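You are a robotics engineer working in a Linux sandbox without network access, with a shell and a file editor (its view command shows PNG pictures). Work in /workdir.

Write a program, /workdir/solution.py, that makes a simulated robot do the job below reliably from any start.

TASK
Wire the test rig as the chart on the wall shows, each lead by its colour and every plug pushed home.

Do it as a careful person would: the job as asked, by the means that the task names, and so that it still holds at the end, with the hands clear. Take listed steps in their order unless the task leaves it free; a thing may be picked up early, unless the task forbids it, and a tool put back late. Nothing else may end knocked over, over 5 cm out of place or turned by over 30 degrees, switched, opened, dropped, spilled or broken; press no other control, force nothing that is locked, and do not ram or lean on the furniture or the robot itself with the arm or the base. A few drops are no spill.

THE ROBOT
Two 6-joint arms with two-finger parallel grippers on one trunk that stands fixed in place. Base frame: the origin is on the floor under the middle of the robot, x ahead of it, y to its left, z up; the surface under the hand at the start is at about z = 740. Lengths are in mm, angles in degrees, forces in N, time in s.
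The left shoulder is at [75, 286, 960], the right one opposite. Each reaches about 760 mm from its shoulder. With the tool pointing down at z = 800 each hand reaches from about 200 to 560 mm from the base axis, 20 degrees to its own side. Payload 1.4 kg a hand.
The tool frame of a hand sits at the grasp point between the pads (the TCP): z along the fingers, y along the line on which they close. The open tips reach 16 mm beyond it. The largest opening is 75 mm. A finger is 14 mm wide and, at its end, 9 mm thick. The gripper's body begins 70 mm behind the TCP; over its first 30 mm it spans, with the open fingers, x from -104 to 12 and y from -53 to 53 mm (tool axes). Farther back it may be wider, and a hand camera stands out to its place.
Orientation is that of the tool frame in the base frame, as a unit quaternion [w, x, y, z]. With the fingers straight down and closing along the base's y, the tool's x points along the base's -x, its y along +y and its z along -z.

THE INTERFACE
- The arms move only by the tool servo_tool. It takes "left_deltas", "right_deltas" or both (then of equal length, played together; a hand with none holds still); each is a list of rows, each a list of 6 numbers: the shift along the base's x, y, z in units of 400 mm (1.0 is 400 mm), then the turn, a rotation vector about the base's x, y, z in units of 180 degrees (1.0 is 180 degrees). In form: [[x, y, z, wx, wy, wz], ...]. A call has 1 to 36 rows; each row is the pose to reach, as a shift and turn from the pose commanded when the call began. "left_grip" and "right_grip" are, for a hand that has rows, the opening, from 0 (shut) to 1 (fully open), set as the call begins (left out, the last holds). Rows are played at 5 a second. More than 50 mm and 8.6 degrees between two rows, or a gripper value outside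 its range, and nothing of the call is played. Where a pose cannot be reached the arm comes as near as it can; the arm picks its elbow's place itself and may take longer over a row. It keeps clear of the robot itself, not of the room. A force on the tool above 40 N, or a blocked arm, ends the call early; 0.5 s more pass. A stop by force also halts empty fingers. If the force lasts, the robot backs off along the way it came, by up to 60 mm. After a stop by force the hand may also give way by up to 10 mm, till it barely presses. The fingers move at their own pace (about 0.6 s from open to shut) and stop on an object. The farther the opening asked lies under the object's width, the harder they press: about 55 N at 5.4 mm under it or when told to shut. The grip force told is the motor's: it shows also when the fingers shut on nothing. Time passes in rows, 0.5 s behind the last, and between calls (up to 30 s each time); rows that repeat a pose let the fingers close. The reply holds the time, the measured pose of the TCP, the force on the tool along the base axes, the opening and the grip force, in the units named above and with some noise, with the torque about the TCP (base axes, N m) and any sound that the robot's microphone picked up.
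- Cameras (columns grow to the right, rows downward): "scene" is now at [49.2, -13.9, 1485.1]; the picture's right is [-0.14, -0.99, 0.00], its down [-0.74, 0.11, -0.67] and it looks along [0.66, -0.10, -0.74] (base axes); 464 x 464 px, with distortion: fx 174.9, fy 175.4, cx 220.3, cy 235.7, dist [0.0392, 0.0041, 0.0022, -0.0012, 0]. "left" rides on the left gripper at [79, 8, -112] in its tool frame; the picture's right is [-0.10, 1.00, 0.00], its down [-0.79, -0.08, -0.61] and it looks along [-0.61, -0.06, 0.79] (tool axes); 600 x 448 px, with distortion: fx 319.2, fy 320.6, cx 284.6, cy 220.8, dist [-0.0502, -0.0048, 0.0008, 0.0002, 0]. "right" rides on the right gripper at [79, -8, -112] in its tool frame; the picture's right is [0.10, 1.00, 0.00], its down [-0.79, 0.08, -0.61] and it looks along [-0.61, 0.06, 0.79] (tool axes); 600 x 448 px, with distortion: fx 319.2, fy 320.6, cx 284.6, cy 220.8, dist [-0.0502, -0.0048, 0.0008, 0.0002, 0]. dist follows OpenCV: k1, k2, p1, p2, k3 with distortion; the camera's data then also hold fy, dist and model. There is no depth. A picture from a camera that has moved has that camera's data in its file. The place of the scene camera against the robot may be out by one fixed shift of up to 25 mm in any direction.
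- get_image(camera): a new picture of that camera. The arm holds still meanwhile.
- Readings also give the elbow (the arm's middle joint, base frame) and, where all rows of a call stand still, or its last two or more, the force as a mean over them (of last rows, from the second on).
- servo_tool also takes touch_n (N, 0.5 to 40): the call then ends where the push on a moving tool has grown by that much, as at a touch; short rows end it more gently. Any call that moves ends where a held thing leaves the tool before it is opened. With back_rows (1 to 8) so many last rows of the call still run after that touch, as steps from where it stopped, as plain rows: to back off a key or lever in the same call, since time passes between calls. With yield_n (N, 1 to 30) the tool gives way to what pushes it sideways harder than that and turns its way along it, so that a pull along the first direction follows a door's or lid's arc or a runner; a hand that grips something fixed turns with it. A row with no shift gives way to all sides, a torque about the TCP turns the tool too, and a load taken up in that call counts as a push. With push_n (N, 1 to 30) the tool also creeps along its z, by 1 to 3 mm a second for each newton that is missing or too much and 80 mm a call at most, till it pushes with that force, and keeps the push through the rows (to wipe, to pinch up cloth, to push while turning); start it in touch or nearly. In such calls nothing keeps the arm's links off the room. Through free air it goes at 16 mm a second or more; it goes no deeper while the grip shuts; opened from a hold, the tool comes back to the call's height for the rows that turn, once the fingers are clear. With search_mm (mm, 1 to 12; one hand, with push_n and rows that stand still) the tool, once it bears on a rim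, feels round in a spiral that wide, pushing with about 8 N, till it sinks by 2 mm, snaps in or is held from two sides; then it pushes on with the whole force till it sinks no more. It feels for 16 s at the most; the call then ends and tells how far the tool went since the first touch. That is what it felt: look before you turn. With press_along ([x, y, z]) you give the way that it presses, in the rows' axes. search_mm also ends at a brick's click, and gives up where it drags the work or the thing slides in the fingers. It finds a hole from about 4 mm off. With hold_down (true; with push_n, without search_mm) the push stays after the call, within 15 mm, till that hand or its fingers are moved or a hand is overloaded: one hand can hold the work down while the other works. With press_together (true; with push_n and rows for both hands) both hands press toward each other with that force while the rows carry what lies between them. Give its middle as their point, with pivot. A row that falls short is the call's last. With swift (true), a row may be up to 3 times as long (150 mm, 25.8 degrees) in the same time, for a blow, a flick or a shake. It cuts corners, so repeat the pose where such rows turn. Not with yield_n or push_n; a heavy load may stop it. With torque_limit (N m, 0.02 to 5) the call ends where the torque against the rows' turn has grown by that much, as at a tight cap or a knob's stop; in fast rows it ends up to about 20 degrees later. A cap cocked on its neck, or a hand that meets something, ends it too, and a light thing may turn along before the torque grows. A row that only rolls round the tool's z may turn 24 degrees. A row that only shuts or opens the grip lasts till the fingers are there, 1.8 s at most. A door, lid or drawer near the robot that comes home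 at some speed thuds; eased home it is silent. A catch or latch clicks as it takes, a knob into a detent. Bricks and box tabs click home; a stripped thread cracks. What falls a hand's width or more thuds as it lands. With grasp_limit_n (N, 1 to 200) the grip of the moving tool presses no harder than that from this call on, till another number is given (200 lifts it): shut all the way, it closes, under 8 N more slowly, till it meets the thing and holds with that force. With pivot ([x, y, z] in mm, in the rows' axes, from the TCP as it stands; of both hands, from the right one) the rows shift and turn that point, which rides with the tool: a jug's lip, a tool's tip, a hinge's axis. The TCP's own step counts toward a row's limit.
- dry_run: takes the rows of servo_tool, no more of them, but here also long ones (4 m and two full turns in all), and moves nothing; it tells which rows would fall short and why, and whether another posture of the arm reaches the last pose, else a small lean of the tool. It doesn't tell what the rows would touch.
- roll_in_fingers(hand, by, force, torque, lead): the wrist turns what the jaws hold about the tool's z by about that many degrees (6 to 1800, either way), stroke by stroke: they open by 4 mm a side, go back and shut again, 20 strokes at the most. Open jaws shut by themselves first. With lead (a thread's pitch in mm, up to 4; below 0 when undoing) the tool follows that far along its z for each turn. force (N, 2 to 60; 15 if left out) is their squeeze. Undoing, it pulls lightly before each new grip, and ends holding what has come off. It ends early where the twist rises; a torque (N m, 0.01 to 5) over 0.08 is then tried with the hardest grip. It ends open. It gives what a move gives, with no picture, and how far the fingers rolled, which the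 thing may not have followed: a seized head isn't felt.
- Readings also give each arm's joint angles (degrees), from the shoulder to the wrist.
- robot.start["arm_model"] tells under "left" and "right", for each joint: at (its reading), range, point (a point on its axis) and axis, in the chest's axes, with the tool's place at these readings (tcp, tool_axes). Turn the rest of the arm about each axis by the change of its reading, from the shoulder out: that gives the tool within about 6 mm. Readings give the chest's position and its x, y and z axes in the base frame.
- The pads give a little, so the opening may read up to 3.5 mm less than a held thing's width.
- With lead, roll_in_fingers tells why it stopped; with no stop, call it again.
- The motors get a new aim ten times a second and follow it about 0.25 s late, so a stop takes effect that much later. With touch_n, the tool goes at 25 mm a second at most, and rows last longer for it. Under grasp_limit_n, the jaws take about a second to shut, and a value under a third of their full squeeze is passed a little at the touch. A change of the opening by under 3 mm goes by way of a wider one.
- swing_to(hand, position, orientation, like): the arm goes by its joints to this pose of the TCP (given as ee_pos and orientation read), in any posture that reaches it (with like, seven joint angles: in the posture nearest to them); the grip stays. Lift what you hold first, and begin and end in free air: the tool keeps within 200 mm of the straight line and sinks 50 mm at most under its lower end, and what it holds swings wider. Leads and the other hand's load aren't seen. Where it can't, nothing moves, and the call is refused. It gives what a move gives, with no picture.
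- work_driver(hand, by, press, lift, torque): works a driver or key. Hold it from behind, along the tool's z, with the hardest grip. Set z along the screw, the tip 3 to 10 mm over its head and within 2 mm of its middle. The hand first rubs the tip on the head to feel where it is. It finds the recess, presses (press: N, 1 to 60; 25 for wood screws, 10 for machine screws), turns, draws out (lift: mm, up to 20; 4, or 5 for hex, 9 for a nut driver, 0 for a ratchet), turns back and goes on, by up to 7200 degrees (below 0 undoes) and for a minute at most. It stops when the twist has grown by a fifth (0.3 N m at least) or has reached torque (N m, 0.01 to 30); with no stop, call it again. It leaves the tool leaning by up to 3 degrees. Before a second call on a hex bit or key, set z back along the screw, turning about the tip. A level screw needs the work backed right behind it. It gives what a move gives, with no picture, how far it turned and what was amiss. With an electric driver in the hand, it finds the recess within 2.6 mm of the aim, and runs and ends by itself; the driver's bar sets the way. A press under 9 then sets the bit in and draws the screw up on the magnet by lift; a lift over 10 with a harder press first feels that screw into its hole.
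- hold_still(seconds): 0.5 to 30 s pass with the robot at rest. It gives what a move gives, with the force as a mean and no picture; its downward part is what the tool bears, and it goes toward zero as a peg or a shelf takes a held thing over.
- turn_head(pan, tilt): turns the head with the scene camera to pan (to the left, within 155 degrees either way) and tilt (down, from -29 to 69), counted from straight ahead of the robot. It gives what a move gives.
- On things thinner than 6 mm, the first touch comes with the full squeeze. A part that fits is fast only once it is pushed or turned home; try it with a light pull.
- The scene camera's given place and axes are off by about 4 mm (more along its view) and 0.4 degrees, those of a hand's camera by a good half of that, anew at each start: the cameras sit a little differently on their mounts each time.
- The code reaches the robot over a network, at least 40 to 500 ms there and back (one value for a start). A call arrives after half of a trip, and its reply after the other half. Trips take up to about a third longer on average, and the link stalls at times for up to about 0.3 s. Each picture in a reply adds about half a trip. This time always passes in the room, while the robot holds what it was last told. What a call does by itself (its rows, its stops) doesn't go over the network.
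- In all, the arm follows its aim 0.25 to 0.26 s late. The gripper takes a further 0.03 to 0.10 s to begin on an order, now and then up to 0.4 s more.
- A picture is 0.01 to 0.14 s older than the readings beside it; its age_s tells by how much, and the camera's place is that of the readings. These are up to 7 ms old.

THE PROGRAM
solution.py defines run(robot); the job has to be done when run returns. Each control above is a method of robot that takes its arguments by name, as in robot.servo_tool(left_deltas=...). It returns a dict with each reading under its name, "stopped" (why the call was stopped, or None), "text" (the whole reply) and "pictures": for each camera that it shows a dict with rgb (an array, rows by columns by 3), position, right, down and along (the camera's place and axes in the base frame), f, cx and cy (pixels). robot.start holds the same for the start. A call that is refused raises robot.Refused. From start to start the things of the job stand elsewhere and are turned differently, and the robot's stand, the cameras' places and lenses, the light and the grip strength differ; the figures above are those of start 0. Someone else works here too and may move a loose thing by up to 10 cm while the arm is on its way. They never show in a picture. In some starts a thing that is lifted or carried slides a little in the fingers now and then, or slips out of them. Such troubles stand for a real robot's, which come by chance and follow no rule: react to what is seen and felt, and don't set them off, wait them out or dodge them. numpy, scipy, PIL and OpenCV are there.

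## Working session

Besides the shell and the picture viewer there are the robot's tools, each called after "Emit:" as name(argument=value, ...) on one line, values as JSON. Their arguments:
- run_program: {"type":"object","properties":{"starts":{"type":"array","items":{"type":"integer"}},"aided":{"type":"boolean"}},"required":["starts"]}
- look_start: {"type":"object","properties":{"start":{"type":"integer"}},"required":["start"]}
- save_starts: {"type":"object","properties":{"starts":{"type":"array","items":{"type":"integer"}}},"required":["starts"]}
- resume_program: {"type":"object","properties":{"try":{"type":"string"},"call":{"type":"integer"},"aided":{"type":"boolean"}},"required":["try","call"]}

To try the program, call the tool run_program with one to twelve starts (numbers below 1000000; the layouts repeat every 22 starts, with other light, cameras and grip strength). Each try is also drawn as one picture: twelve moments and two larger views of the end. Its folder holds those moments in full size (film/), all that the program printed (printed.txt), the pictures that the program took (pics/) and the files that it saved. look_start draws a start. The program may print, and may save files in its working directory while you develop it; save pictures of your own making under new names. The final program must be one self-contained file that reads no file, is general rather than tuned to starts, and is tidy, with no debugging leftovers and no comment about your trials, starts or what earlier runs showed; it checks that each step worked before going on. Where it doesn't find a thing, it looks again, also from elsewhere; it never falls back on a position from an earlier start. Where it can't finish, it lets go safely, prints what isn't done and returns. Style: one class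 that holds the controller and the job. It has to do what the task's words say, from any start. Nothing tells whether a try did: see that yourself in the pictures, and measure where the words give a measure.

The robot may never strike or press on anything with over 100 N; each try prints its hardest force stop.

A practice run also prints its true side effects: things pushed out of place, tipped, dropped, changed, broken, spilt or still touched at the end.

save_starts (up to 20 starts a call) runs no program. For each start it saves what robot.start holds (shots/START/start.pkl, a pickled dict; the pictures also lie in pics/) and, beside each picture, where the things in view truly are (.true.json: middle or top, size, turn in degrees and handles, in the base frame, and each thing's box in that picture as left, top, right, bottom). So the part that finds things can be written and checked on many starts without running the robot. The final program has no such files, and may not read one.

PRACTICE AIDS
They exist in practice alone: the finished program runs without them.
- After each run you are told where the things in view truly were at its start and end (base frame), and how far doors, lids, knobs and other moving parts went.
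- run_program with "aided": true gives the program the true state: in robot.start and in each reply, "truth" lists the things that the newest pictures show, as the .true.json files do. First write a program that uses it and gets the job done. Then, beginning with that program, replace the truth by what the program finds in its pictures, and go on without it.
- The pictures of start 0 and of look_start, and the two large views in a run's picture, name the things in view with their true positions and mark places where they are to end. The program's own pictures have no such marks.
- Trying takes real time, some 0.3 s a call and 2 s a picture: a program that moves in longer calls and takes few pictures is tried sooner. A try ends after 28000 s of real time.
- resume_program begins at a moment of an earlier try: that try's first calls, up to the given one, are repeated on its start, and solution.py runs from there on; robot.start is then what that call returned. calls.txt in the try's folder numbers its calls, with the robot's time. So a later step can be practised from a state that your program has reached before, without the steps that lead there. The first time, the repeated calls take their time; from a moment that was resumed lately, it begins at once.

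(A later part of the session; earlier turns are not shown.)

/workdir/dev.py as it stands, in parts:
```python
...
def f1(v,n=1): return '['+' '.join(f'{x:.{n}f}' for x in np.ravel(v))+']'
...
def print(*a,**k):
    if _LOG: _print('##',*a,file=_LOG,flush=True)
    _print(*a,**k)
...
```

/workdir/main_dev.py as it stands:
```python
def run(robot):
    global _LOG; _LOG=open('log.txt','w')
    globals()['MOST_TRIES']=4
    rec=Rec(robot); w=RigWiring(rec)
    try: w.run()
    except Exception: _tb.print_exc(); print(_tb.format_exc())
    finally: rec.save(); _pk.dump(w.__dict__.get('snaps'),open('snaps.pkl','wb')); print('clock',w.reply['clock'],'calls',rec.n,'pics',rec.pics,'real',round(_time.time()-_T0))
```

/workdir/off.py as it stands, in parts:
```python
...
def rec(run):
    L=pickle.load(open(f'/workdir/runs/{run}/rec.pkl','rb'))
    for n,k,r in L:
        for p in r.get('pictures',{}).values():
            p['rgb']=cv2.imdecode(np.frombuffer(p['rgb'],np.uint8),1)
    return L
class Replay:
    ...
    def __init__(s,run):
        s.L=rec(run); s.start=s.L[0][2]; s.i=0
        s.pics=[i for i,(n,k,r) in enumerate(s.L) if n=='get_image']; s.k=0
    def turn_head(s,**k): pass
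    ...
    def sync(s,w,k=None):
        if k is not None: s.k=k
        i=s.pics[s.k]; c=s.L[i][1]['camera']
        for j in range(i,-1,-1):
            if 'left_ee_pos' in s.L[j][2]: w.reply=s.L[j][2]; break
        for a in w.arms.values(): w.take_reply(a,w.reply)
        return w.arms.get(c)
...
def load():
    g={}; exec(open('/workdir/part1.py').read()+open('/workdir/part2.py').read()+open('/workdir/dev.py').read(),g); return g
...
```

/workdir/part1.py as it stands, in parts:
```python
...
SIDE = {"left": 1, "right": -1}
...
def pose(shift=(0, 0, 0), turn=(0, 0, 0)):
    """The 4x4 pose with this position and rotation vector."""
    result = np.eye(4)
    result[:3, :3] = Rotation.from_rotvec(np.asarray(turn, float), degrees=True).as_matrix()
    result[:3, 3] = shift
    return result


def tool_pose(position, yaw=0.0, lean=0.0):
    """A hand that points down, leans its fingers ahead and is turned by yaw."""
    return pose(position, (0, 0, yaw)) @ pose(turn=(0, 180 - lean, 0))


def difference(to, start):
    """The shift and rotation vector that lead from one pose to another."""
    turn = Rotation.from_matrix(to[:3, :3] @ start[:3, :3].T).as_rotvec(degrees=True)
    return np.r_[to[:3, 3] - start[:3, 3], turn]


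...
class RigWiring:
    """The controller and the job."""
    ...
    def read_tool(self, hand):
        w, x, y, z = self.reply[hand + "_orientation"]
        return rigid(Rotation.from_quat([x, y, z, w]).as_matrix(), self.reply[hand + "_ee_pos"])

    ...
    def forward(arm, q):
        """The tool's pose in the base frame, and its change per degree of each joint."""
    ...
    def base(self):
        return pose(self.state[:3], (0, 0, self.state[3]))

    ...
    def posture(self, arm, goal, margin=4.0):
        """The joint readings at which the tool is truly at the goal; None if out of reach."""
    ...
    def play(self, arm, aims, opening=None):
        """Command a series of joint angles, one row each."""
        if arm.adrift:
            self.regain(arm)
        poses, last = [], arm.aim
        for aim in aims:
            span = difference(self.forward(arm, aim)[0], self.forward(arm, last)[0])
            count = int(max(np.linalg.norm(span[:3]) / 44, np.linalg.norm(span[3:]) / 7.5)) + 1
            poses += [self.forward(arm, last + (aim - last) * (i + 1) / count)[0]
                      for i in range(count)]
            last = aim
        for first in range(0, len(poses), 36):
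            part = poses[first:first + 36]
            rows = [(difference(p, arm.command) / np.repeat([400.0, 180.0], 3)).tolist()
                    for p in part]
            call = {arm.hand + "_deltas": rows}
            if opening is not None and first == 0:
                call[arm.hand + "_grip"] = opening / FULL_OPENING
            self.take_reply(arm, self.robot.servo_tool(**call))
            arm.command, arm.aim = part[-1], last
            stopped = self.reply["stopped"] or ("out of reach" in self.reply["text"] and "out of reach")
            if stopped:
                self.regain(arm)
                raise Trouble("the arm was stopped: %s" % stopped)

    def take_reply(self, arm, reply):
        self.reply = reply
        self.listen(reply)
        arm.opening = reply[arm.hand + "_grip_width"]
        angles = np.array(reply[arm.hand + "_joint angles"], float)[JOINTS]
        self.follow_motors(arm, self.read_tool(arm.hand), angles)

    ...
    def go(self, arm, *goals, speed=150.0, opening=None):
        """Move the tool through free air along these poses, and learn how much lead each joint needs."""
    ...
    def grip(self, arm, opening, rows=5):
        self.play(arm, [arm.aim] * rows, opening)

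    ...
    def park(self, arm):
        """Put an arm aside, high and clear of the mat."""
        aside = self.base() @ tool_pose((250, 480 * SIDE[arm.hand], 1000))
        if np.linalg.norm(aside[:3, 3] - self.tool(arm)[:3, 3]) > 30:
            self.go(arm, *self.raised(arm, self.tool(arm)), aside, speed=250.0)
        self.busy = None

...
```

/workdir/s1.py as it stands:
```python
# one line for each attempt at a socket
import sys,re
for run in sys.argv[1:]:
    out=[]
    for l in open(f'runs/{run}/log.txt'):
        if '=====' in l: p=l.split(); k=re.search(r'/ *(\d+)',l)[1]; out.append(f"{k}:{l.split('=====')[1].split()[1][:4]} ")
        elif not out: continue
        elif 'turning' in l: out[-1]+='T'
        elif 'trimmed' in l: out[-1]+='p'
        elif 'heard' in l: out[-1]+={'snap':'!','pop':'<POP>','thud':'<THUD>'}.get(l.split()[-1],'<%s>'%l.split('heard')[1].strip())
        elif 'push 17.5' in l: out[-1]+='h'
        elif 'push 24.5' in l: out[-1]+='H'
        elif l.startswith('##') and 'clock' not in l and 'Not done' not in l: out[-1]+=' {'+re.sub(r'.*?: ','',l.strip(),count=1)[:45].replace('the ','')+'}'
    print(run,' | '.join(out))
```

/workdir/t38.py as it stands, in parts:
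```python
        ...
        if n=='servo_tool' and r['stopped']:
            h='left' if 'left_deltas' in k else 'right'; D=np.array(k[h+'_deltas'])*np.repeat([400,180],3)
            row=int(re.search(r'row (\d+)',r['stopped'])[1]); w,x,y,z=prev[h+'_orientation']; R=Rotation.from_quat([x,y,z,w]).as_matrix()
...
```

```bash
cd /workdir; python s1.py $(ls runs | grep ^024) | cut -c1-900; grep -h '!!' runs/024*/log.txt | cut -c1-330 | sort | uniq -c | sort -rn | head -12
```

```text
024_start11 13:SONA p!h | 20:A p!h | 27:JOYS p!h | 34:B p!h | 41:BATT T {arm was stopped: stopped in row 22 (left } | 43:BATT T {arm was stopped: stopped in row 22 (left } | 45:POWE p!h | 52:SPEA p!h | 59:SOUN p!h | 66:CAME p!h | 73:USB p!h | 80:SERV pp!h | 89:D T {arm was stopped: stopped in row 21 (right} | 91:D  {arm was stopped: out of reach} | 91:BATT T {arm was stopped: out of reach} | 94:BATT T {arm was stopped: out of reach} | 97:D T {it found no way there; nothing moved} {arm was stopped: stopped in row 21 (right} | 99:D T {it found no way there; nothing moved} {arm was stopped: stopped in row 21 (right} | 111:POWE hH
024_start12 13:SONA p!h | 20:A p!h | 27:JOYS p!hhH | 37:B p!hhH | 46:BATT p!h | 53:POWE p!h | 60:SPEA p!h | 68:SOUN p!h | 76:CAME T {white plug is out of reach} | 78:CAME T {white plug is out of reach} | 80:USB p!h | 87:SERV p!h | 94:D phHp!h | 106:CAME T {fingers did not get around white plug} | 115:CAME pppppp {white plug did not go into CAMERA}
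024_start13 13:SONA p!h | 20:A p!h | 27:JOYS ph {arm was stopped: stopped in row 16 (left }!h | 36:B p!h | 43:BATT Tp!h | 55:POWE p!h | 62:SPEA p!h | 69:SOUN p!hhH | 78:CAME p!h | 86:USB p!h | 93:SERV  {arm was stopped: out of reach} | 95:SERV  {arm was stopped: out of reach} | 97:D p!h | 104:SERV T {arm was stopped: out of reach} | 107:SERV p!h {## All plugs are home.}
024_start14 13:SONA p!h | 20:A p!h | 27:JOYS p!h | 34:B p!h | 41:BATT  {arm was stopped: out of reach} | 42:BATT  {arm was stopped: out of reach} | 43:POWE T {it found no way there; nothing moved} {arm was stopped: stopped in row 19 (left } | 45:POWE T {arm was stopped: stopped in row 17 (left } | 47:SPEA p!h | 54:SOUN p!h | 61:CAME p!h | 68:USB p!h | 75:SERV p!h | 82:D  {arm was stopped: out of reach} | 84:D p!h | 91:BATT T {arm was stopped: out of reach} | 94:BATT  {arm was stopped: out of reach} | 96:POWE T {arm was stopped: stopped in row 16 (left } | 98:POWE T {arm was stopped: stopped in row 17 (left }
024_start5 13:SONA p!h | 20:A p!h | 27:JOYS p!hhH | 37:B p!h | 45:BATT ph {arm was stopped: stopped in row 15 (left }ph {arm was stopped: stopped in row 17 (left }!h | 56:POWE p!h | 63:SPEA phHp!h | 72:SOUN p!h | 79:CAME p!h | 86:USB p!h | 93:SERV p!h | 100:D p!h {## All plugs are home.}
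024_start6 13:SONA p!hhH | 22:A phHphHp!h | 38:JOYS phHp!h | 49:B p!h | 57:BATT T {arm was stopped: out of reach} | 60:BATT T {arm was stopped: out of reach} | 63:POWE T {arm was stopped: out of reach} | 66:POWE T {arm was stopped: out of reach} | 69:SPEA p!h | 76:SOUN p!h | 83:CAME pp!hhH | 95:USB p!h | 102:SERV pph {arm was stopped: out of reach}!h | 114:D T {arm was stopped: stopped in row 22 (right} | 116:D T {it found no way there; nothing moved} {arm was stopped: stopped in row 24 (right} | 118:BATT T {arm was stopped: out of reach} | 121:BATT T {arm was stopped: out of reach} | 125:POWE T {arm was stopped: stopped in row 19 (left } | 127:POWE T {arm was stopped: out of reach} | 130:D T {it found no way there; nothing moved} {arm was stopped: stopped in row 23 (right} | 132:D T {arm was stopped: out of reach}
024_start7 13:SONA p!h | 20:A phHp!h | 31:JOYS p!h | 38:B p!h | 45:BATT ph {arm was stopped: stopped in row 15 (left }ph {arm was stopped: stopped in row 16 (left }!h | 56:POWE p!h | 63:CAME p!h | 70:USB p!h | 77:SERV p!h | 84:D p!h | 91:SPEA Tp!h | 103:SOUN  {purple plug is not where it was seen} | 105:SOUN  {purple plug is not where it was seen} | 109:SOUN T {purple plug is not where it was seen} | 112:SOUN  {purple plug is not where it was seen}
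024_start9 14:SONA p!h | 21:A p!h | 28:JOYS p!h | 35:B p!h | 42:BATT T {arm was stopped: stopped in row 1 (left h} | 47:BATT Tp!h | 59:POWE p!h | 66:CAME p!h | 73:USB p!h | 80:SPEA p!h | 87:SOUN p!h | 94:SERV ppp!h | 105:D p!h {## All plugs are home.}
      2    !! ["right hand out of reach, approached as far as the arm can: row 5 (row 5: the arm would meet the robot's body; short by 5.0 mm and 0.0 degrees)"]
      2    !! ["left hand out of reach, approached as far as the arm can: row 2 (row 2: the arm would meet the robot's body; short by 8.0 mm and 1.0 degrees)"]
      1    !! ['right hand out of reach, approached as far as the arm can: row 10 (row 10: joint 4 at its end (1 is at the shoulder); short by 36.0 mm and 8.0 degrees)']
      1    !! ["right hand out of reach, approached as far as the arm can: row 5 (row 5: the arm would meet the robot's body; short by 6.0 mm and 0.0 degrees)"]
      1    !! ["right hand out of reach, approached as far as the arm can: row 3 (row 3: the arm would meet the robot's body; short by 5.0 mm and 0.0 degrees)"]
      1    !! ["right hand out of reach, approached as far as the arm can: row 3 (row 3: the arm would meet the robot's body; short by 10.0 mm and 1.0 degrees)"]
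      1    !! ["right hand out of reach, approached as far as the arm can: row 2 (row 2: the arm would meet the robot's body; short by 5.0 mm and 5.0 degrees)"]
      1    !! ["left hand out of reach, approached as far as the arm can: row 5 (row 5: the arm would meet the robot's body; short by 4.0 mm and 0.0 degrees)"]
      1    !! ["left hand out of reach, approached as far as the arm can: row 4 (row 4: the arm would meet the robot's body; short by 9.0 mm and 0.0 degrees)"]
      1    !! ["left hand out of reach, approached as far as the arm can: row 4 (row 4: the arm would meet the robot's body; short by 7.0 mm and 0.0 degrees)"]
      1    !! ["left hand out of reach, approached as far as the arm can: row 4 (row 4: the arm would meet the robot's body; short by 5.0 mm and 0.0 degrees)"]
      1    !! ["left hand out of reach, approached as far as the arm can: row 4 (row 4: the arm would meet the robot's body; short by 4.0 mm and 0.0 degrees)"]
```

```bash
cd /workdir && cat > t34.py <<'EOF'
# every stop: where the hand and the elbow were, and where it was going
from off import *
import re
g=load(); globals().update(g)
def ypl(G): return f"yaw {np.degrees(np.arctan2(-G[0,1],G[1,1])):.0f} lean {np.degrees(np.arctan2(G[0,2]*G[1,1]-G[1,2]*G[0,1],-G[2,2])):.0f}"
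def R(q): w,x,y,z=q; return Rotation.from_quat([x,y,z,w]).as_matrix()
for run in sys.argv[1:]:
    L=pickle.load(open(f'runs/{run}/rec.pkl','rb')); pic=-1; prev=None
    for i,(n,k,r) in enumerate(L):
        pic+=n=='get_image'
        if n=='servo_tool' and (r['stopped'] or 'out of reach' in r['text']):
            h='left' if 'left_deltas' in k else 'right'; D=np.array(k[h+'_deltas'])*np.repeat([400,180],3); d=D[-1]
            why=r['stopped'][10:80].split(';')[0] if r['stopped'] else [l for l in r['text'].split('\n') if 'out of reach' in l][0][:90]
            why=re.sub(r'the arm was blocked|\((left|right) hand\)','',why)
            print(run[9:],i,pic,h[0],len(D),why,'| from',f1(prev[h+'_ee_pos'],0),ypl(R(prev[h+'_orientation'])),'to',f1(prev[h+'_ee_pos']+d[:3],0),ypl(pose(turn=d[3:])[:3,:3]@R(prev[h+'_orientation'])),'| at',f1(r[h+'_ee_pos'],0),ypl(R(r[h+'_orientation'])),'q',f1(r[h+'_joint angles'],0))
        if 'left_ee_pos' in r: prev=r
EOF
python t34.py 024_start6 024_start11 024_start13 024_start14 | cut -c1-290
```

```text
6 207 60 l 9 left hand out of reach, approached as far as the arm can: row 5 (row 5: the arm would meet | from [213 254 807] yaw 87 lean 15 to [207 250 770] yaw 88 lean 14 | at [210 251 782] yaw 88 lean 14 q [16 2 0 154 34 103 104]
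6 217 63 l 9 left hand out of reach, approached as far as the arm can: row 4 (row 4: the arm would meet | from [211 252 808] yaw 87 lean 15 to [206 247 771] yaw 87 lean 14 | at [209 249 791] yaw 87 lean 15 q [17 -0 0 153 37 103 104]
6 227 66 l 7 left hand out of reach, approached as far as the arm can: row 4 (row 4: the arm would meet | from [192 -107 816] yaw -95 lean 20 to [193 -110 780] yaw -93 lean 19 | at [192 -109 787] yaw -94 lean 20 q [65 45 0 88 37 66 -24]
6 237 69 l 6 left hand out of reach, approached as far as the arm can: row 4 (row 4: the arm would meet | from [193 -106 814] yaw -94 lean 20 to [192 -109 780] yaw -94 lean 20 | at [193 -108 787] yaw -94 lean 20 q [65 44 0 89 36 66 -24]
6 397 111 r 18 right hand out of reach, approached as far as the arm can: row 10 (row 10: joint 4 at its  | from [425 -359 782] yaw 0 lean 63 to [427 -360 782] yaw -0 lean 63 | at [428 -358 785] yaw 0 lean 64 q [-13 32 0 158 -73 80 -8]
6 419 116 r 25  row 22 :  (arm near the robot's body) | from [294 -182 916] yaw 3 lean -2 to [195 -178 805] yaw 100 lean 14 | at [199 -181 837] yaw 99 lean 14 q [38 -5 0 143 43 74 -60]
6 427 118 r 25  row 24 :  (arm near the robot's body) | from [294 -183 918] yaw 2 lean -1 to [193 -178 802] yaw 101 lean 14 | at [197 -182 820] yaw 99 lean 14 q [38 -2 0 145 38 74 -61]
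6 438 121 l 9 left hand out of reach, approached as far as the arm can: row 4 (row 4: the arm would meet | from [211 250 806] yaw 88 lean 15 to [207 251 770] yaw 88 lean 14 | at [209 251 790] yaw 88 lean 15 q [16 -1 0 153 36 103 105]
6 450 125 l 5 left hand out of reach, approached as far as the arm can: row 1 (row 1: the arm would meet | from [210 254 768] yaw 88 lean 15 to [209 253 756] yaw 87 lean 14 | at [210 254 768] yaw 88 lean 15 q [15 5 0 155 28 103 103]
6 458 127 l 22  row 19 :  (arm near the robot's body) | from [285 -59 919] yaw -2 lean 1 to [187 -109 807] yaw -95 lean 20 | at [193 -107 844] yaw -92 lean 19 q [68 35 0 90 40 76 -20]
6 468 130 l 7 left hand out of reach, approached as far as the arm can: row 3 (row 3: the arm would meet | from [192 -109 814] yaw -95 lean 20 to [191 -113 778] yaw -93 lean 19 | at [192 -110 804] yaw -95 lean 20 q [65 43 0 88 39 66 -24]
6 478 132 r 25  row 23 :  (arm near the robot's body) | from [291 -182 915] yaw 3 lean -2 to [196 -180 803] yaw 99 lean 14 | at [196 -182 822] yaw 99 lean 14 q [38 -2 0 145 38 74 -60]
6 487 135 r 8 right hand out of reach, approached as far as the arm can: row 3 (row 3: the arm would mee | from [202 -176 810] yaw 95 lean 15 to [203 -174 775] yaw 97 lean 15 | at [204 -174 804] yaw 96 lean 15 q [38 1 0 147 30 74 -57]
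11 132 43 l 25  row 22 :  (arm near the robot's body) | from [284 311 921] yaw 1 lean -4 to [184 331 805] yaw 100 lean 15 | at [191 328 840] yaw 99 lean 15 q [-11 -10 0 147 54 106 88]
11 140 45 l 25  row 22 :  (arm near the robot's body) | from [284 312 924] yaw 1 lean -4 to [183 328 808] yaw 101 lean 15 | at [190 328 842] yaw 99 lean 15 q [-11 -10 0 147 55 106 88]
11 302 91 r 25  row 21 :  (arm near the robot's body) | from [285 -85 918] yaw -3 lean -2 to [182 -103 805] yaw 96 lean 13 | at [192 -102 843] yaw 92 lean 13 q [51 6 0 130 41 73 -39]
11 306 91 r 16 right hand out of reach, approached as far as the arm can: row 2 (row 2: the arm would mee | from [191 -102 843] yaw 92 lean 13 to [195 -79 906] yaw 33 lean -15 | at [191 -100 846] yaw 89 lean 11 q [52 7 0 128 43 74 -36]
11 318 94 l 8 left hand out of reach, approached as far as the arm can: row 2 (row 2: the arm would meet | from [206 291 807] yaw 109 lean 14 to [202 291 773] yaw 109 lean 13 | at [206 291 806] yaw 109 lean 14 q [-1 0 0 148 47 100 107]
11 328 97 l 8 left hand out of reach, approached as far as the arm can: row 2 (row 2: the arm would meet | from [205 292 808] yaw 109 lean 14 to [201 292 773] yaw 110 lean 13 | at [204 292 806] yaw 110 lean 14 q [-2 -0 0 149 47 100 107]
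11 338 99 r 25  row 21 :  (arm near the robot's body) | from [284 -83 918] yaw -3 lean -2 to [187 -102 805] yaw 96 lean 14 | at [190 -102 842] yaw 93 lean 13 q [51 6 0 130 41 73 -40]
11 345 101 r 25  row 21 :  (arm near the robot's body) | from [287 -83 919] yaw -3 lean -2 to [185 -99 807] yaw 96 lean 13 | at [192 -100 842] yaw 94 lean 13 q [52 6 0 130 41 73 -41]
13 99 33 l 21  row 16 :  (hand on something outside) | from [430 190 794] yaw 0 lean 34 to [431 190 794] yaw 0 lean 33 | at [429 189 794] yaw 1 lean 33 q [19 22 0 128 -2 99 17]
13 324 95 r 9 right hand out of reach, approached as far as the arm can: row 5 (row 5: the arm would mee | from [210 -496 806] yaw -97 lean 46 to [208 -494 773] yaw -97 lean 45 | at [209 -494 785] yaw -97 lean 45 q [-34 4 0 162 -11 129 54]
13 332 97 r 9 right hand out of reach, approached as far as the arm can: row 5 (row 5: the arm would mee | from [208 -497 807] yaw -97 lean 45 to [208 -495 774] yaw -96 lean 45 | at [209 -494 785] yaw -96 lean 45 q [-34 4 0 162 -12 128 53]
13 366 107 r 9 right hand out of reach, approached as far as the arm can: row 5 (row 5: the arm would mee | from [234 -391 806] yaw -113 lean 14 to [233 -390 771] yaw -111 lean 13 | at [232 -391 783] yaw -112 lean 14 q [-29 1 0 153 22 104 83]
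14 128 42 l 29 left hand out of reach, approached as far as the arm can: row 27 (row 27: the arm would me | from [222 345 909] yaw 3 lean -12 to [212 338 798] yaw 86 lean 46 | at [210 338 805] yaw 86 lean 45 q [18 -0 0 156 39 133 110]
14 134 43 l 24 left hand out of reach, approached as far as the arm can: row 22 (row 22: the arm would me | from [222 348 909] yaw 37 lean -14 to [208 340 798] yaw 86 lean 46 | at [210 338 806] yaw 86 lean 45 q [19 -0 0 156 39 133 110]
14 142 45 l 22  row 19 :  (arm near the robot's body) | from [287 71 920] yaw 2 lean -4 to [183 14 799] yaw -95 lean 13 | at [189 17 842] yaw -92 lean 13 q [60 20 0 114 42 73 -29]
14 149 47 l 20  row 17 :  (arm near the robot's body) | from [287 71 922] yaw 3 lean -4 to [182 15 804] yaw -92 lean 13 | at [190 18 843] yaw -89 lean 13 q [60 19 0 114 41 73 -27]
14 280 84 r 10 right hand out of reach, approached as far as the arm can: row 3 (row 3: the arm would mee | from [222 -92 807] yaw 80 lean 47 to [222 -95 776] yaw 78 lean 47 | at [224 -93 802] yaw 79 lean 46 q [40 -2 0 165 -24 63 -30]
14 318 94 l 9 left hand out of reach, approached as far as the arm can: row 3 (row 3: the arm would meet | from [210 343 802] yaw 87 lean 14 to [213 343 767] yaw 88 lean 13 | at [210 343 796] yaw 87 lean 13 q [-17 -8 0 158 28 103 70]
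14 326 96 l 11 left hand out of reach, approached as far as the arm can: row 2 (row 2: the arm would meet | from [208 338 802] yaw 86 lean 35 to [210 342 763] yaw 87 lean 34 | at [208 338 800] yaw 86 lean 35 q [8 -7 0 159 33 124 95]
14 334 98 l 20  row 16 :  (arm near the robot's body) | from [289 71 920] yaw 2 lean -4 to [182 16 801] yaw -94 lean 12 | at [192 22 847] yaw -84 lean 10 q [59 20 0 113 44 74 -23]
14 342 100 l 20  row 17 :  (arm near the robot's body) | from [285 72 919] yaw 2 lean -4 to [181 16 800] yaw -94 lean 12 | at [190 21 844] yaw -87 lean 11 q [60 20 0 113 43 74 -26]
```

View /workdir/runs/024_start14/film.png

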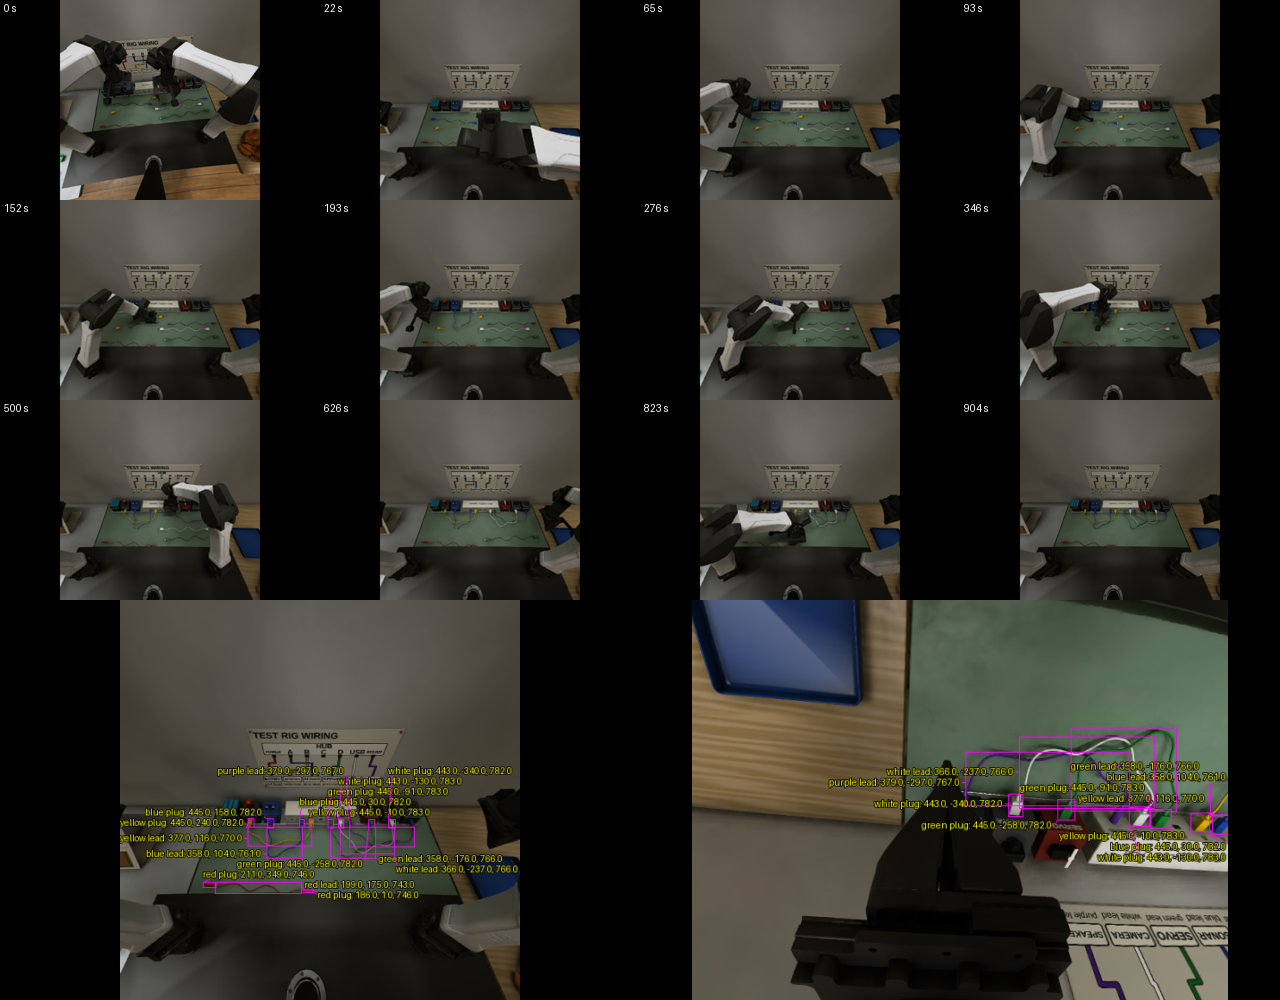

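```bash
cd /workdir && ls runs/024_start14 runs/024_start14/film; grep -n "dry_run" *.py old/* | head
```

```text
runs/024_start14:
calls.txt
film
film.png
log.txt
pics
printed.txt
rec.pkl
snaps.pkl
solution.py

runs/024_start14/film:
00_0s.png
01_22s.png
02_65s.png
03_93s.png
04_152s.png
05_193s.png
06_276s.png
07_346s.png
08_500s.png
09_626s.png
10_823s.png
11_904s.png
job2.py:56:            r=rec.dry_run(left_deltas=rows); print(yaw,lean,y,z,list(r),r['text'][:900])
job2b.py:59:            t=rec.dry_run(left_deltas=rows)['text']; m=re.search(r'short: row ([\d, ]+)',t)
```

```bash
cd /workdir && sed -n 45,66p job2b.py; cat > job6.py <<'EOF'
def run(robot):
    global _LOG; _LOG=open('log.txt','w')
    import re
    w=RigWiring(robot); w.state[:4]=(-530,80,-778,0)
    for a in w.arms.values(): w.park(a)
    arm=w.arms['left']; w.go(arm,w.base()@tool_pose((300,100,900)))
    def dry(P):
        rows=[(difference(p,arm.command)/np.repeat([400.,180.],3)).tolist() for p in P]
        return robot.dry_run(left_deltas=rows)
    def P(x,y,z,yaw,lean,roll=0): return pose((x,y,z),(0,-roll,0))@tool_pose((0,0,0),yaw,lean)
    r=dry([P(300,0,760,-90,10),P(140,0,760,-90,10),P(300,0,760,-90,10),P(300,0,800,-90,10),P(140,0,800,-90,10)]); print(list(r)); print(r['text'])
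    r=dry([P(300,0,760,-90,10),P(140,0,760,-90,10)]); print(r['text'])
    r=dry([P(300,0,760,-90,10),P(250,0,760,-90,10)]); print(r['text'])
    for opening in (30,0):
      w.grip(arm,opening)
      for y,yaw,lean,roll in [(0,-90,0,0),(0,90,0,0),(0,0,0,0),(0,0,-20,0),(0,-90,0,-20),(0,-90,0,-35),(0,-45,0,0),(0,-45,0,-20),(0,-90,45,0),(300,90,0,0)]:
        o=[]
        for z in (760,790,820,850,880):
            t=dry([P(300,y,z,yaw,lean,roll),P(100,y,z,yaw,lean,roll)])['text']
            m=re.search(r'row 2: ([^;]*); short by ([\d.]+) mm and ([\d.]+)',t)
            o.append(f"{100+float(m[2]):.0f}/{float(m[3]):.0f}{'B' if 'body' in m[1] else 'J'}" if m else '?')
        print(opening,y,yaw,lean,roll,o)
EOF
cat part1.py part2.py dev.py job6.py > solution.py
```

```text
        print(w.reply['text'])
        push(0,True)
        try:
            for F in (-4,-7,-10,-13): push(F,True)
            for F in (0,10,15,18,18,0): push(F,True)
        except Trouble as e: print(e)
        w.grip(a,26,5); a.held=None; w.plugged[socket]=colour; tr()
        w.go(a,pose((-10,0,30))@w.tool(a),speed=60.)
        w.go(a,tool_pose((-50,socket[1],60),0,25),opening=60); tr()
        w.go(a,tool_pose((-200,250,150),0,10),opening=26)
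        import re
        def probe(yaw,lean,y,z,roll=0):
            xs=list(range(340,60,-8))
            rows=[(difference(pose((x,y,z),(0,roll,0))@tool_pose((0,0,0),yaw,lean),a.command)/np.repeat([400,180],3)).tolist() for x in xs]
            t=rec.dry_run(left_deltas=rows)['text']; m=re.search(r'short: row ([\d, ]+)',t)
            print(yaw,lean,y,z,roll,[xs[int(i)-1] for i in m.group(1).replace(',',' ').split()][:3] if m else None,t[t.find('('):][:100])
        for y in (0,150,300,400):
            for yaw in (-90,90):
                for lean in (0,-15,20): probe(yaw,lean,y,752)
        for z in (770,790,810,830,850,880,920): probe(-90,0,100,z); probe(0,0,100,z); probe(0,45,100,z)
        for roll in (10,20,30): probe(-90,0,100,752,roll); probe(90,0,350,752,roll)
        for yaw in (-120,-105,-75,-60,-45,-30): probe(yaw,0,100,752)
```

Emit:
run_program(starts=[0], aided=true)

```text
start 0: the program ran to its end; ended at 21 s after 107 calls; force stops 0; side effects: none; picture: runs/025_start0/film.png
truly, at the start (base frame, mm): red lead middle [342.0, 127.0, 743.0]; red plug middle [334.0, 302.0, 746.0], turned 2.0 degrees; red plug middle [350.0, -47.0, 746.0], turned -178.0 degrees; yellow lead middle [383.0, 130.0, 743.0]; yellow plug middle [369.0, 306.0, 746.0], turned 5.0 degrees; yellow plug middle [397.0, -46.0, 746.0], turned -175.0 degrees; blue lead middle [479.0, 110.0, 743.0]; blue plug middle [479.0, 286.0, 746.0], turned 0.0 degrees; blue plug middle [478.0, -67.0, 746.0], turned 180.0 degrees; green lead middle [313.0, -274.0, 743.0]; green plug middle [295.0, -98.0, 746.0], turned 6.0 degrees; green plug middle [330.0, -450.0, 746.0], turned -174.0 degrees; white lead middle [394.0, -335.0, 743.0]; white plug middle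 [411.0, -161.0, 746.0], turned -6.0 degrees; white plug middle [377.0, -509.0, 746.0], turned 174.0 degrees; purple lead middle [457.0, -314.0, 743.0]
truly, at the end (base frame, mm): red lead middle [342.0, 127.0, 743.0]; red plug middle [334.0, 302.0, 746.0], turned 2.0 degrees; red plug middle [350.0, -47.0, 746.0], turned -178.0 degrees; yellow lead middle [383.0, 130.0, 743.0]; yellow plug middle [369.0, 306.0, 746.0], turned 5.0 degrees; yellow plug middle [397.0, -46.0, 746.0], turned -175.0 degrees; blue lead middle [479.0, 110.0, 743.0]; blue plug middle [479.0, 286.0, 746.0], turned 0.0 degrees; blue plug middle [478.0, -67.0, 746.0], turned 180.0 degrees; green lead middle [313.0, -274.0, 743.0]; green plug middle [295.0, -98.0, 746.0], turned 6.0 degrees; green plug middle [330.0, -450.0, 746.0], turned -174.0 degrees; white lead middle [394.0, -335.0, 743.0]; white plug middle [411.0, -161.0, 746.0], turned -6.0 degrees; white plug middle [377.0, -509.0, 746.0], turned 174.0 degrees; purple lead middle [457.0, -314.0, 743.0]
['stopped', 'text', 'left hand would fall short', 'truth', 'pictures']
left hand would fall short: row 2, 3, 5 (row 2: the arm would meet the robot's body; short by 87.0 mm and 0.0 degrees; no clear posture reaches the last pose from here)
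left hand would fall short: row 2 (row 2: the arm would meet the robot's body; short by 87.0 mm and 0.0 degrees; no clear posture reaches the last pose from here)
every row is in reach
30 0 -90 0 0 ['217/0B', '215/0B', '204/0B', '188/0B', '?']
30 0 90 0 0 ['?', '?', '?', '?', '?']
30 0 0 0 0 ['178/0B', '172/0B', '172/0B', '172/0B', '?']
30 0 0 -20 0 ['160/0B', '169/0B', '175/0B', '175/0B', '?']
30 0 -90 0 -20 ['188/0B', '189/0B', '191/0B', '191/0B', '145/0B']
30 0 -90 0 -35 ['182/0B', '192/0B', '?', '?', '?']
30 0 -45 0 0 ['199/0B', '199/0B', '197/0B', '188/0B', '?']
30 0 -45 0 -20 ['183/0B', '188/0B', '189/0B', '189/0B', '156/0B']
30 0 -90 45 0 ['216/0B', '212/0B', '204/0B', '197/0B', '?']
30 300 90 0 0 ['216/0B', '214/0B', '204/0B', '188/0B', '177/0B']
0 0 -90 0 0 ['217/0B', '215/0B', '186/0B', '171/0B', '?']
0 0 90 0 0 ['?', '?', '?', '?', '?']
0 0 0 0 0 ['178/0B', '172/0B', '172/0B', '172/0B', '?']
0 0 0 -20 0 ['160/0B', '169/0B', '175/0B', '175/0B', '?']
0 0 -90 0 -20 ['188/0B', '174/0B', '176/0B', '176/0B', '?']
0 0 -90 0 -35 ['169/0B', '174/0B', '?', '?', '?']
0 0 -45 0 0 ['191/0B', '191/0B', '186/0B', '177/0B', '?']
0 0 -45 0 -20 ['174/0B', '175/0B', '180/0B', '180/0B', '?']
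0 0 -90 45 0 ['216/0B', '212/0B', '189/0B', '181/0B', '?']
0 300 90 0 0 ['216/0B', '214/0B', '186/0B', '177/0B', '177/0B']
```

```bash
cd /workdir && cat > job6.py <<'EOF'
def run(robot):
    global _LOG; _LOG=open('log.txt','w')
    import re
    w=RigWiring(robot); w.state[:4]=(-700,80,-778,0); rng=np.random.default_rng(1); D=[]
    for a in w.arms.values(): w.park(a)
    for hand,arm in w.arms.items():
        s=SIDE[hand]; w.go(arm,w.base()@tool_pose((330,200*s,920)),opening=30)
        while sum(d[0]==hand for d in D)<450:
            y=s*rng.uniform(-160,600); z=rng.choice([756,760,765,775,790,810,840]); yaw=rng.uniform(-125,125); lean=rng.uniform(-20,50); roll=rng.uniform(-25,25)*(rng.random()<.7)
            P=lambda x:pose((x,y,z),(0,0,yaw))@pose(turn=(roll,0,0))@tool_pose((0,0,0),0,lean)
            q=w.posture(arm,w.base()@P(330)); q2=w.posture(arm,w.base()@P(230))
            if q is None or q2 is None: continue
            path=[w.forward(arm,x)[0] for x in w.path(arm,arm.q,q,400.)][-30:]+[P(330),P(100)]
            t=robot.dry_run(**{hand+'_deltas':[(difference(p,arm.command)/np.repeat([400.,180.],3)).tolist() for p in path]})['text']
            m=re.search(r'\(row (\d+): ([^;]*); short by ([\d.]+) mm and ([\d.]+)',t)
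            D.append((hand,P(0),q,(y,z,yaw,lean,roll),m and (int(m[1])-len(path),m[2],100+float(m[3]),float(m[4])),t))
        w.park(arm)
    _pk.dump(D,open('dry.pkl','wb'))
    print(Counter((d[4][0]==0,d[4][1]) if d[4] else None for d in D))
EOF
cat part1.py part2.py dev.py job6.py > solution.py
```

```text
(no output)
```

Emit:
run_program(starts=[0], aided=true)

```text
start 0: the program ran to its end; ended at 136 s after 905 calls; force stops 0; side effects: none; picture: runs/026_start0/film.png
truly, at the start (base frame, mm): red lead middle [342.0, 127.0, 743.0]; red plug middle [334.0, 302.0, 746.0], turned 2.0 degrees; red plug middle [350.0, -47.0, 746.0], turned -178.0 degrees; yellow lead middle [383.0, 130.0, 743.0]; yellow plug middle [369.0, 306.0, 746.0], turned 5.0 degrees; yellow plug middle [397.0, -46.0, 746.0], turned -175.0 degrees; blue lead middle [479.0, 110.0, 743.0]; blue plug middle [479.0, 286.0, 746.0], turned 0.0 degrees; blue plug middle [478.0, -67.0, 746.0], turned 180.0 degrees; green lead middle [313.0, -274.0, 743.0]; green plug middle [295.0, -98.0, 746.0], turned 6.0 degrees; green plug middle [330.0, -450.0, 746.0], turned -174.0 degrees; white lead middle [394.0, -335.0, 743.0]; white plug middle [411.0, -161.0, 746.0], turned -6.0 degrees; white plug middle [377.0, -509.0, 746.0], turned 174.0 degrees; purple lead middle [457.0, -314.0, 743.0]
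truly, at the end (base frame, mm): red lead middle [342.0, 127.0, 743.0]; red plug middle [334.0, 302.0, 746.0], turned 2.0 degrees; red plug middle [350.0, -47.0, 746.0], turned -178.0 degrees; yellow lead middle [383.0, 130.0, 743.0]; yellow plug middle [369.0, 306.0, 746.0], turned 5.0 degrees; yellow plug middle [397.0, -46.0, 746.0], turned -175.0 degrees; blue lead middle [479.0, 110.0, 743.0]; blue plug middle [479.0, 286.0, 746.0], turned 0.0 degrees; blue plug middle [478.0, -67.0, 746.0], turned 180.0 degrees; green lead middle [313.0, -274.0, 743.0]; green plug middle [295.0, -98.0, 746.0], turned 6.0 degrees; green plug middle [330.0, -450.0, 746.0], turned -174.0 degrees; white lead middle [394.0, -335.0, 743.0]; white plug middle [411.0, -161.0, 746.0], turned -6.0 degrees; white plug middle [377.0, -509.0, 746.0], turned 174.0 degrees; purple lead middle [457.0, -314.0, 743.0]
Counter({(True, "the arm would meet the robot's body"): 766, None: 117, (True, 'joint 6 at its end (1 is at the shoulder)'): 17})
```

```bash
cd /workdir; ls; wc -l part1.py part2.py dev.py main_dev.py; cat mk.sh
```

```text
an1.py
an2.py
armfit.py
ba.py
ba2.py
ba3.py
base.py
col.py
dev.py
ed.py
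fcal.py
fing.py
job1.py
job2.py
job2b.py
job2c.py
job3.py
job4.py
job5.py
job6.py
kin.py
lg.sh
main_dev.py
mk.sh
mos.py
off.py
old
part1.py
part2.py
pics
runs
s1.py
shots
solution.py
start0
t1.py
t10.py
t11.py
t12.py
t13.py
t14.py
t15.py
t16.py
t17.py
t18.py
t19.py
t2.py
t20.py
t21.py
t22.py
t23.py
t24.py
t25.py
t26.py
t27.py
t28.py
t29.py
t3.py
t30.py
t31.py
t32.py
t33.py
t34.py
t35.py
t36.py
t37.py
t38.py
t39.py
t4.py
t40.py
t41.py
t42.py
t43.py
t44.py
t45.py
t5.py
t6.py
t7.py
t8.py
t9.py
tmp
tools.py
  922 part1.py
  591 part2.py
   40 dev.py
    7 main_dev.py
 1560 total
#!/bin/bash
cd /workdir && cat part1.py part2.py dev.py main_dev.py > solution.py && python -c "import ast;ast.parse(open('solution.py').read())" && echo built
```

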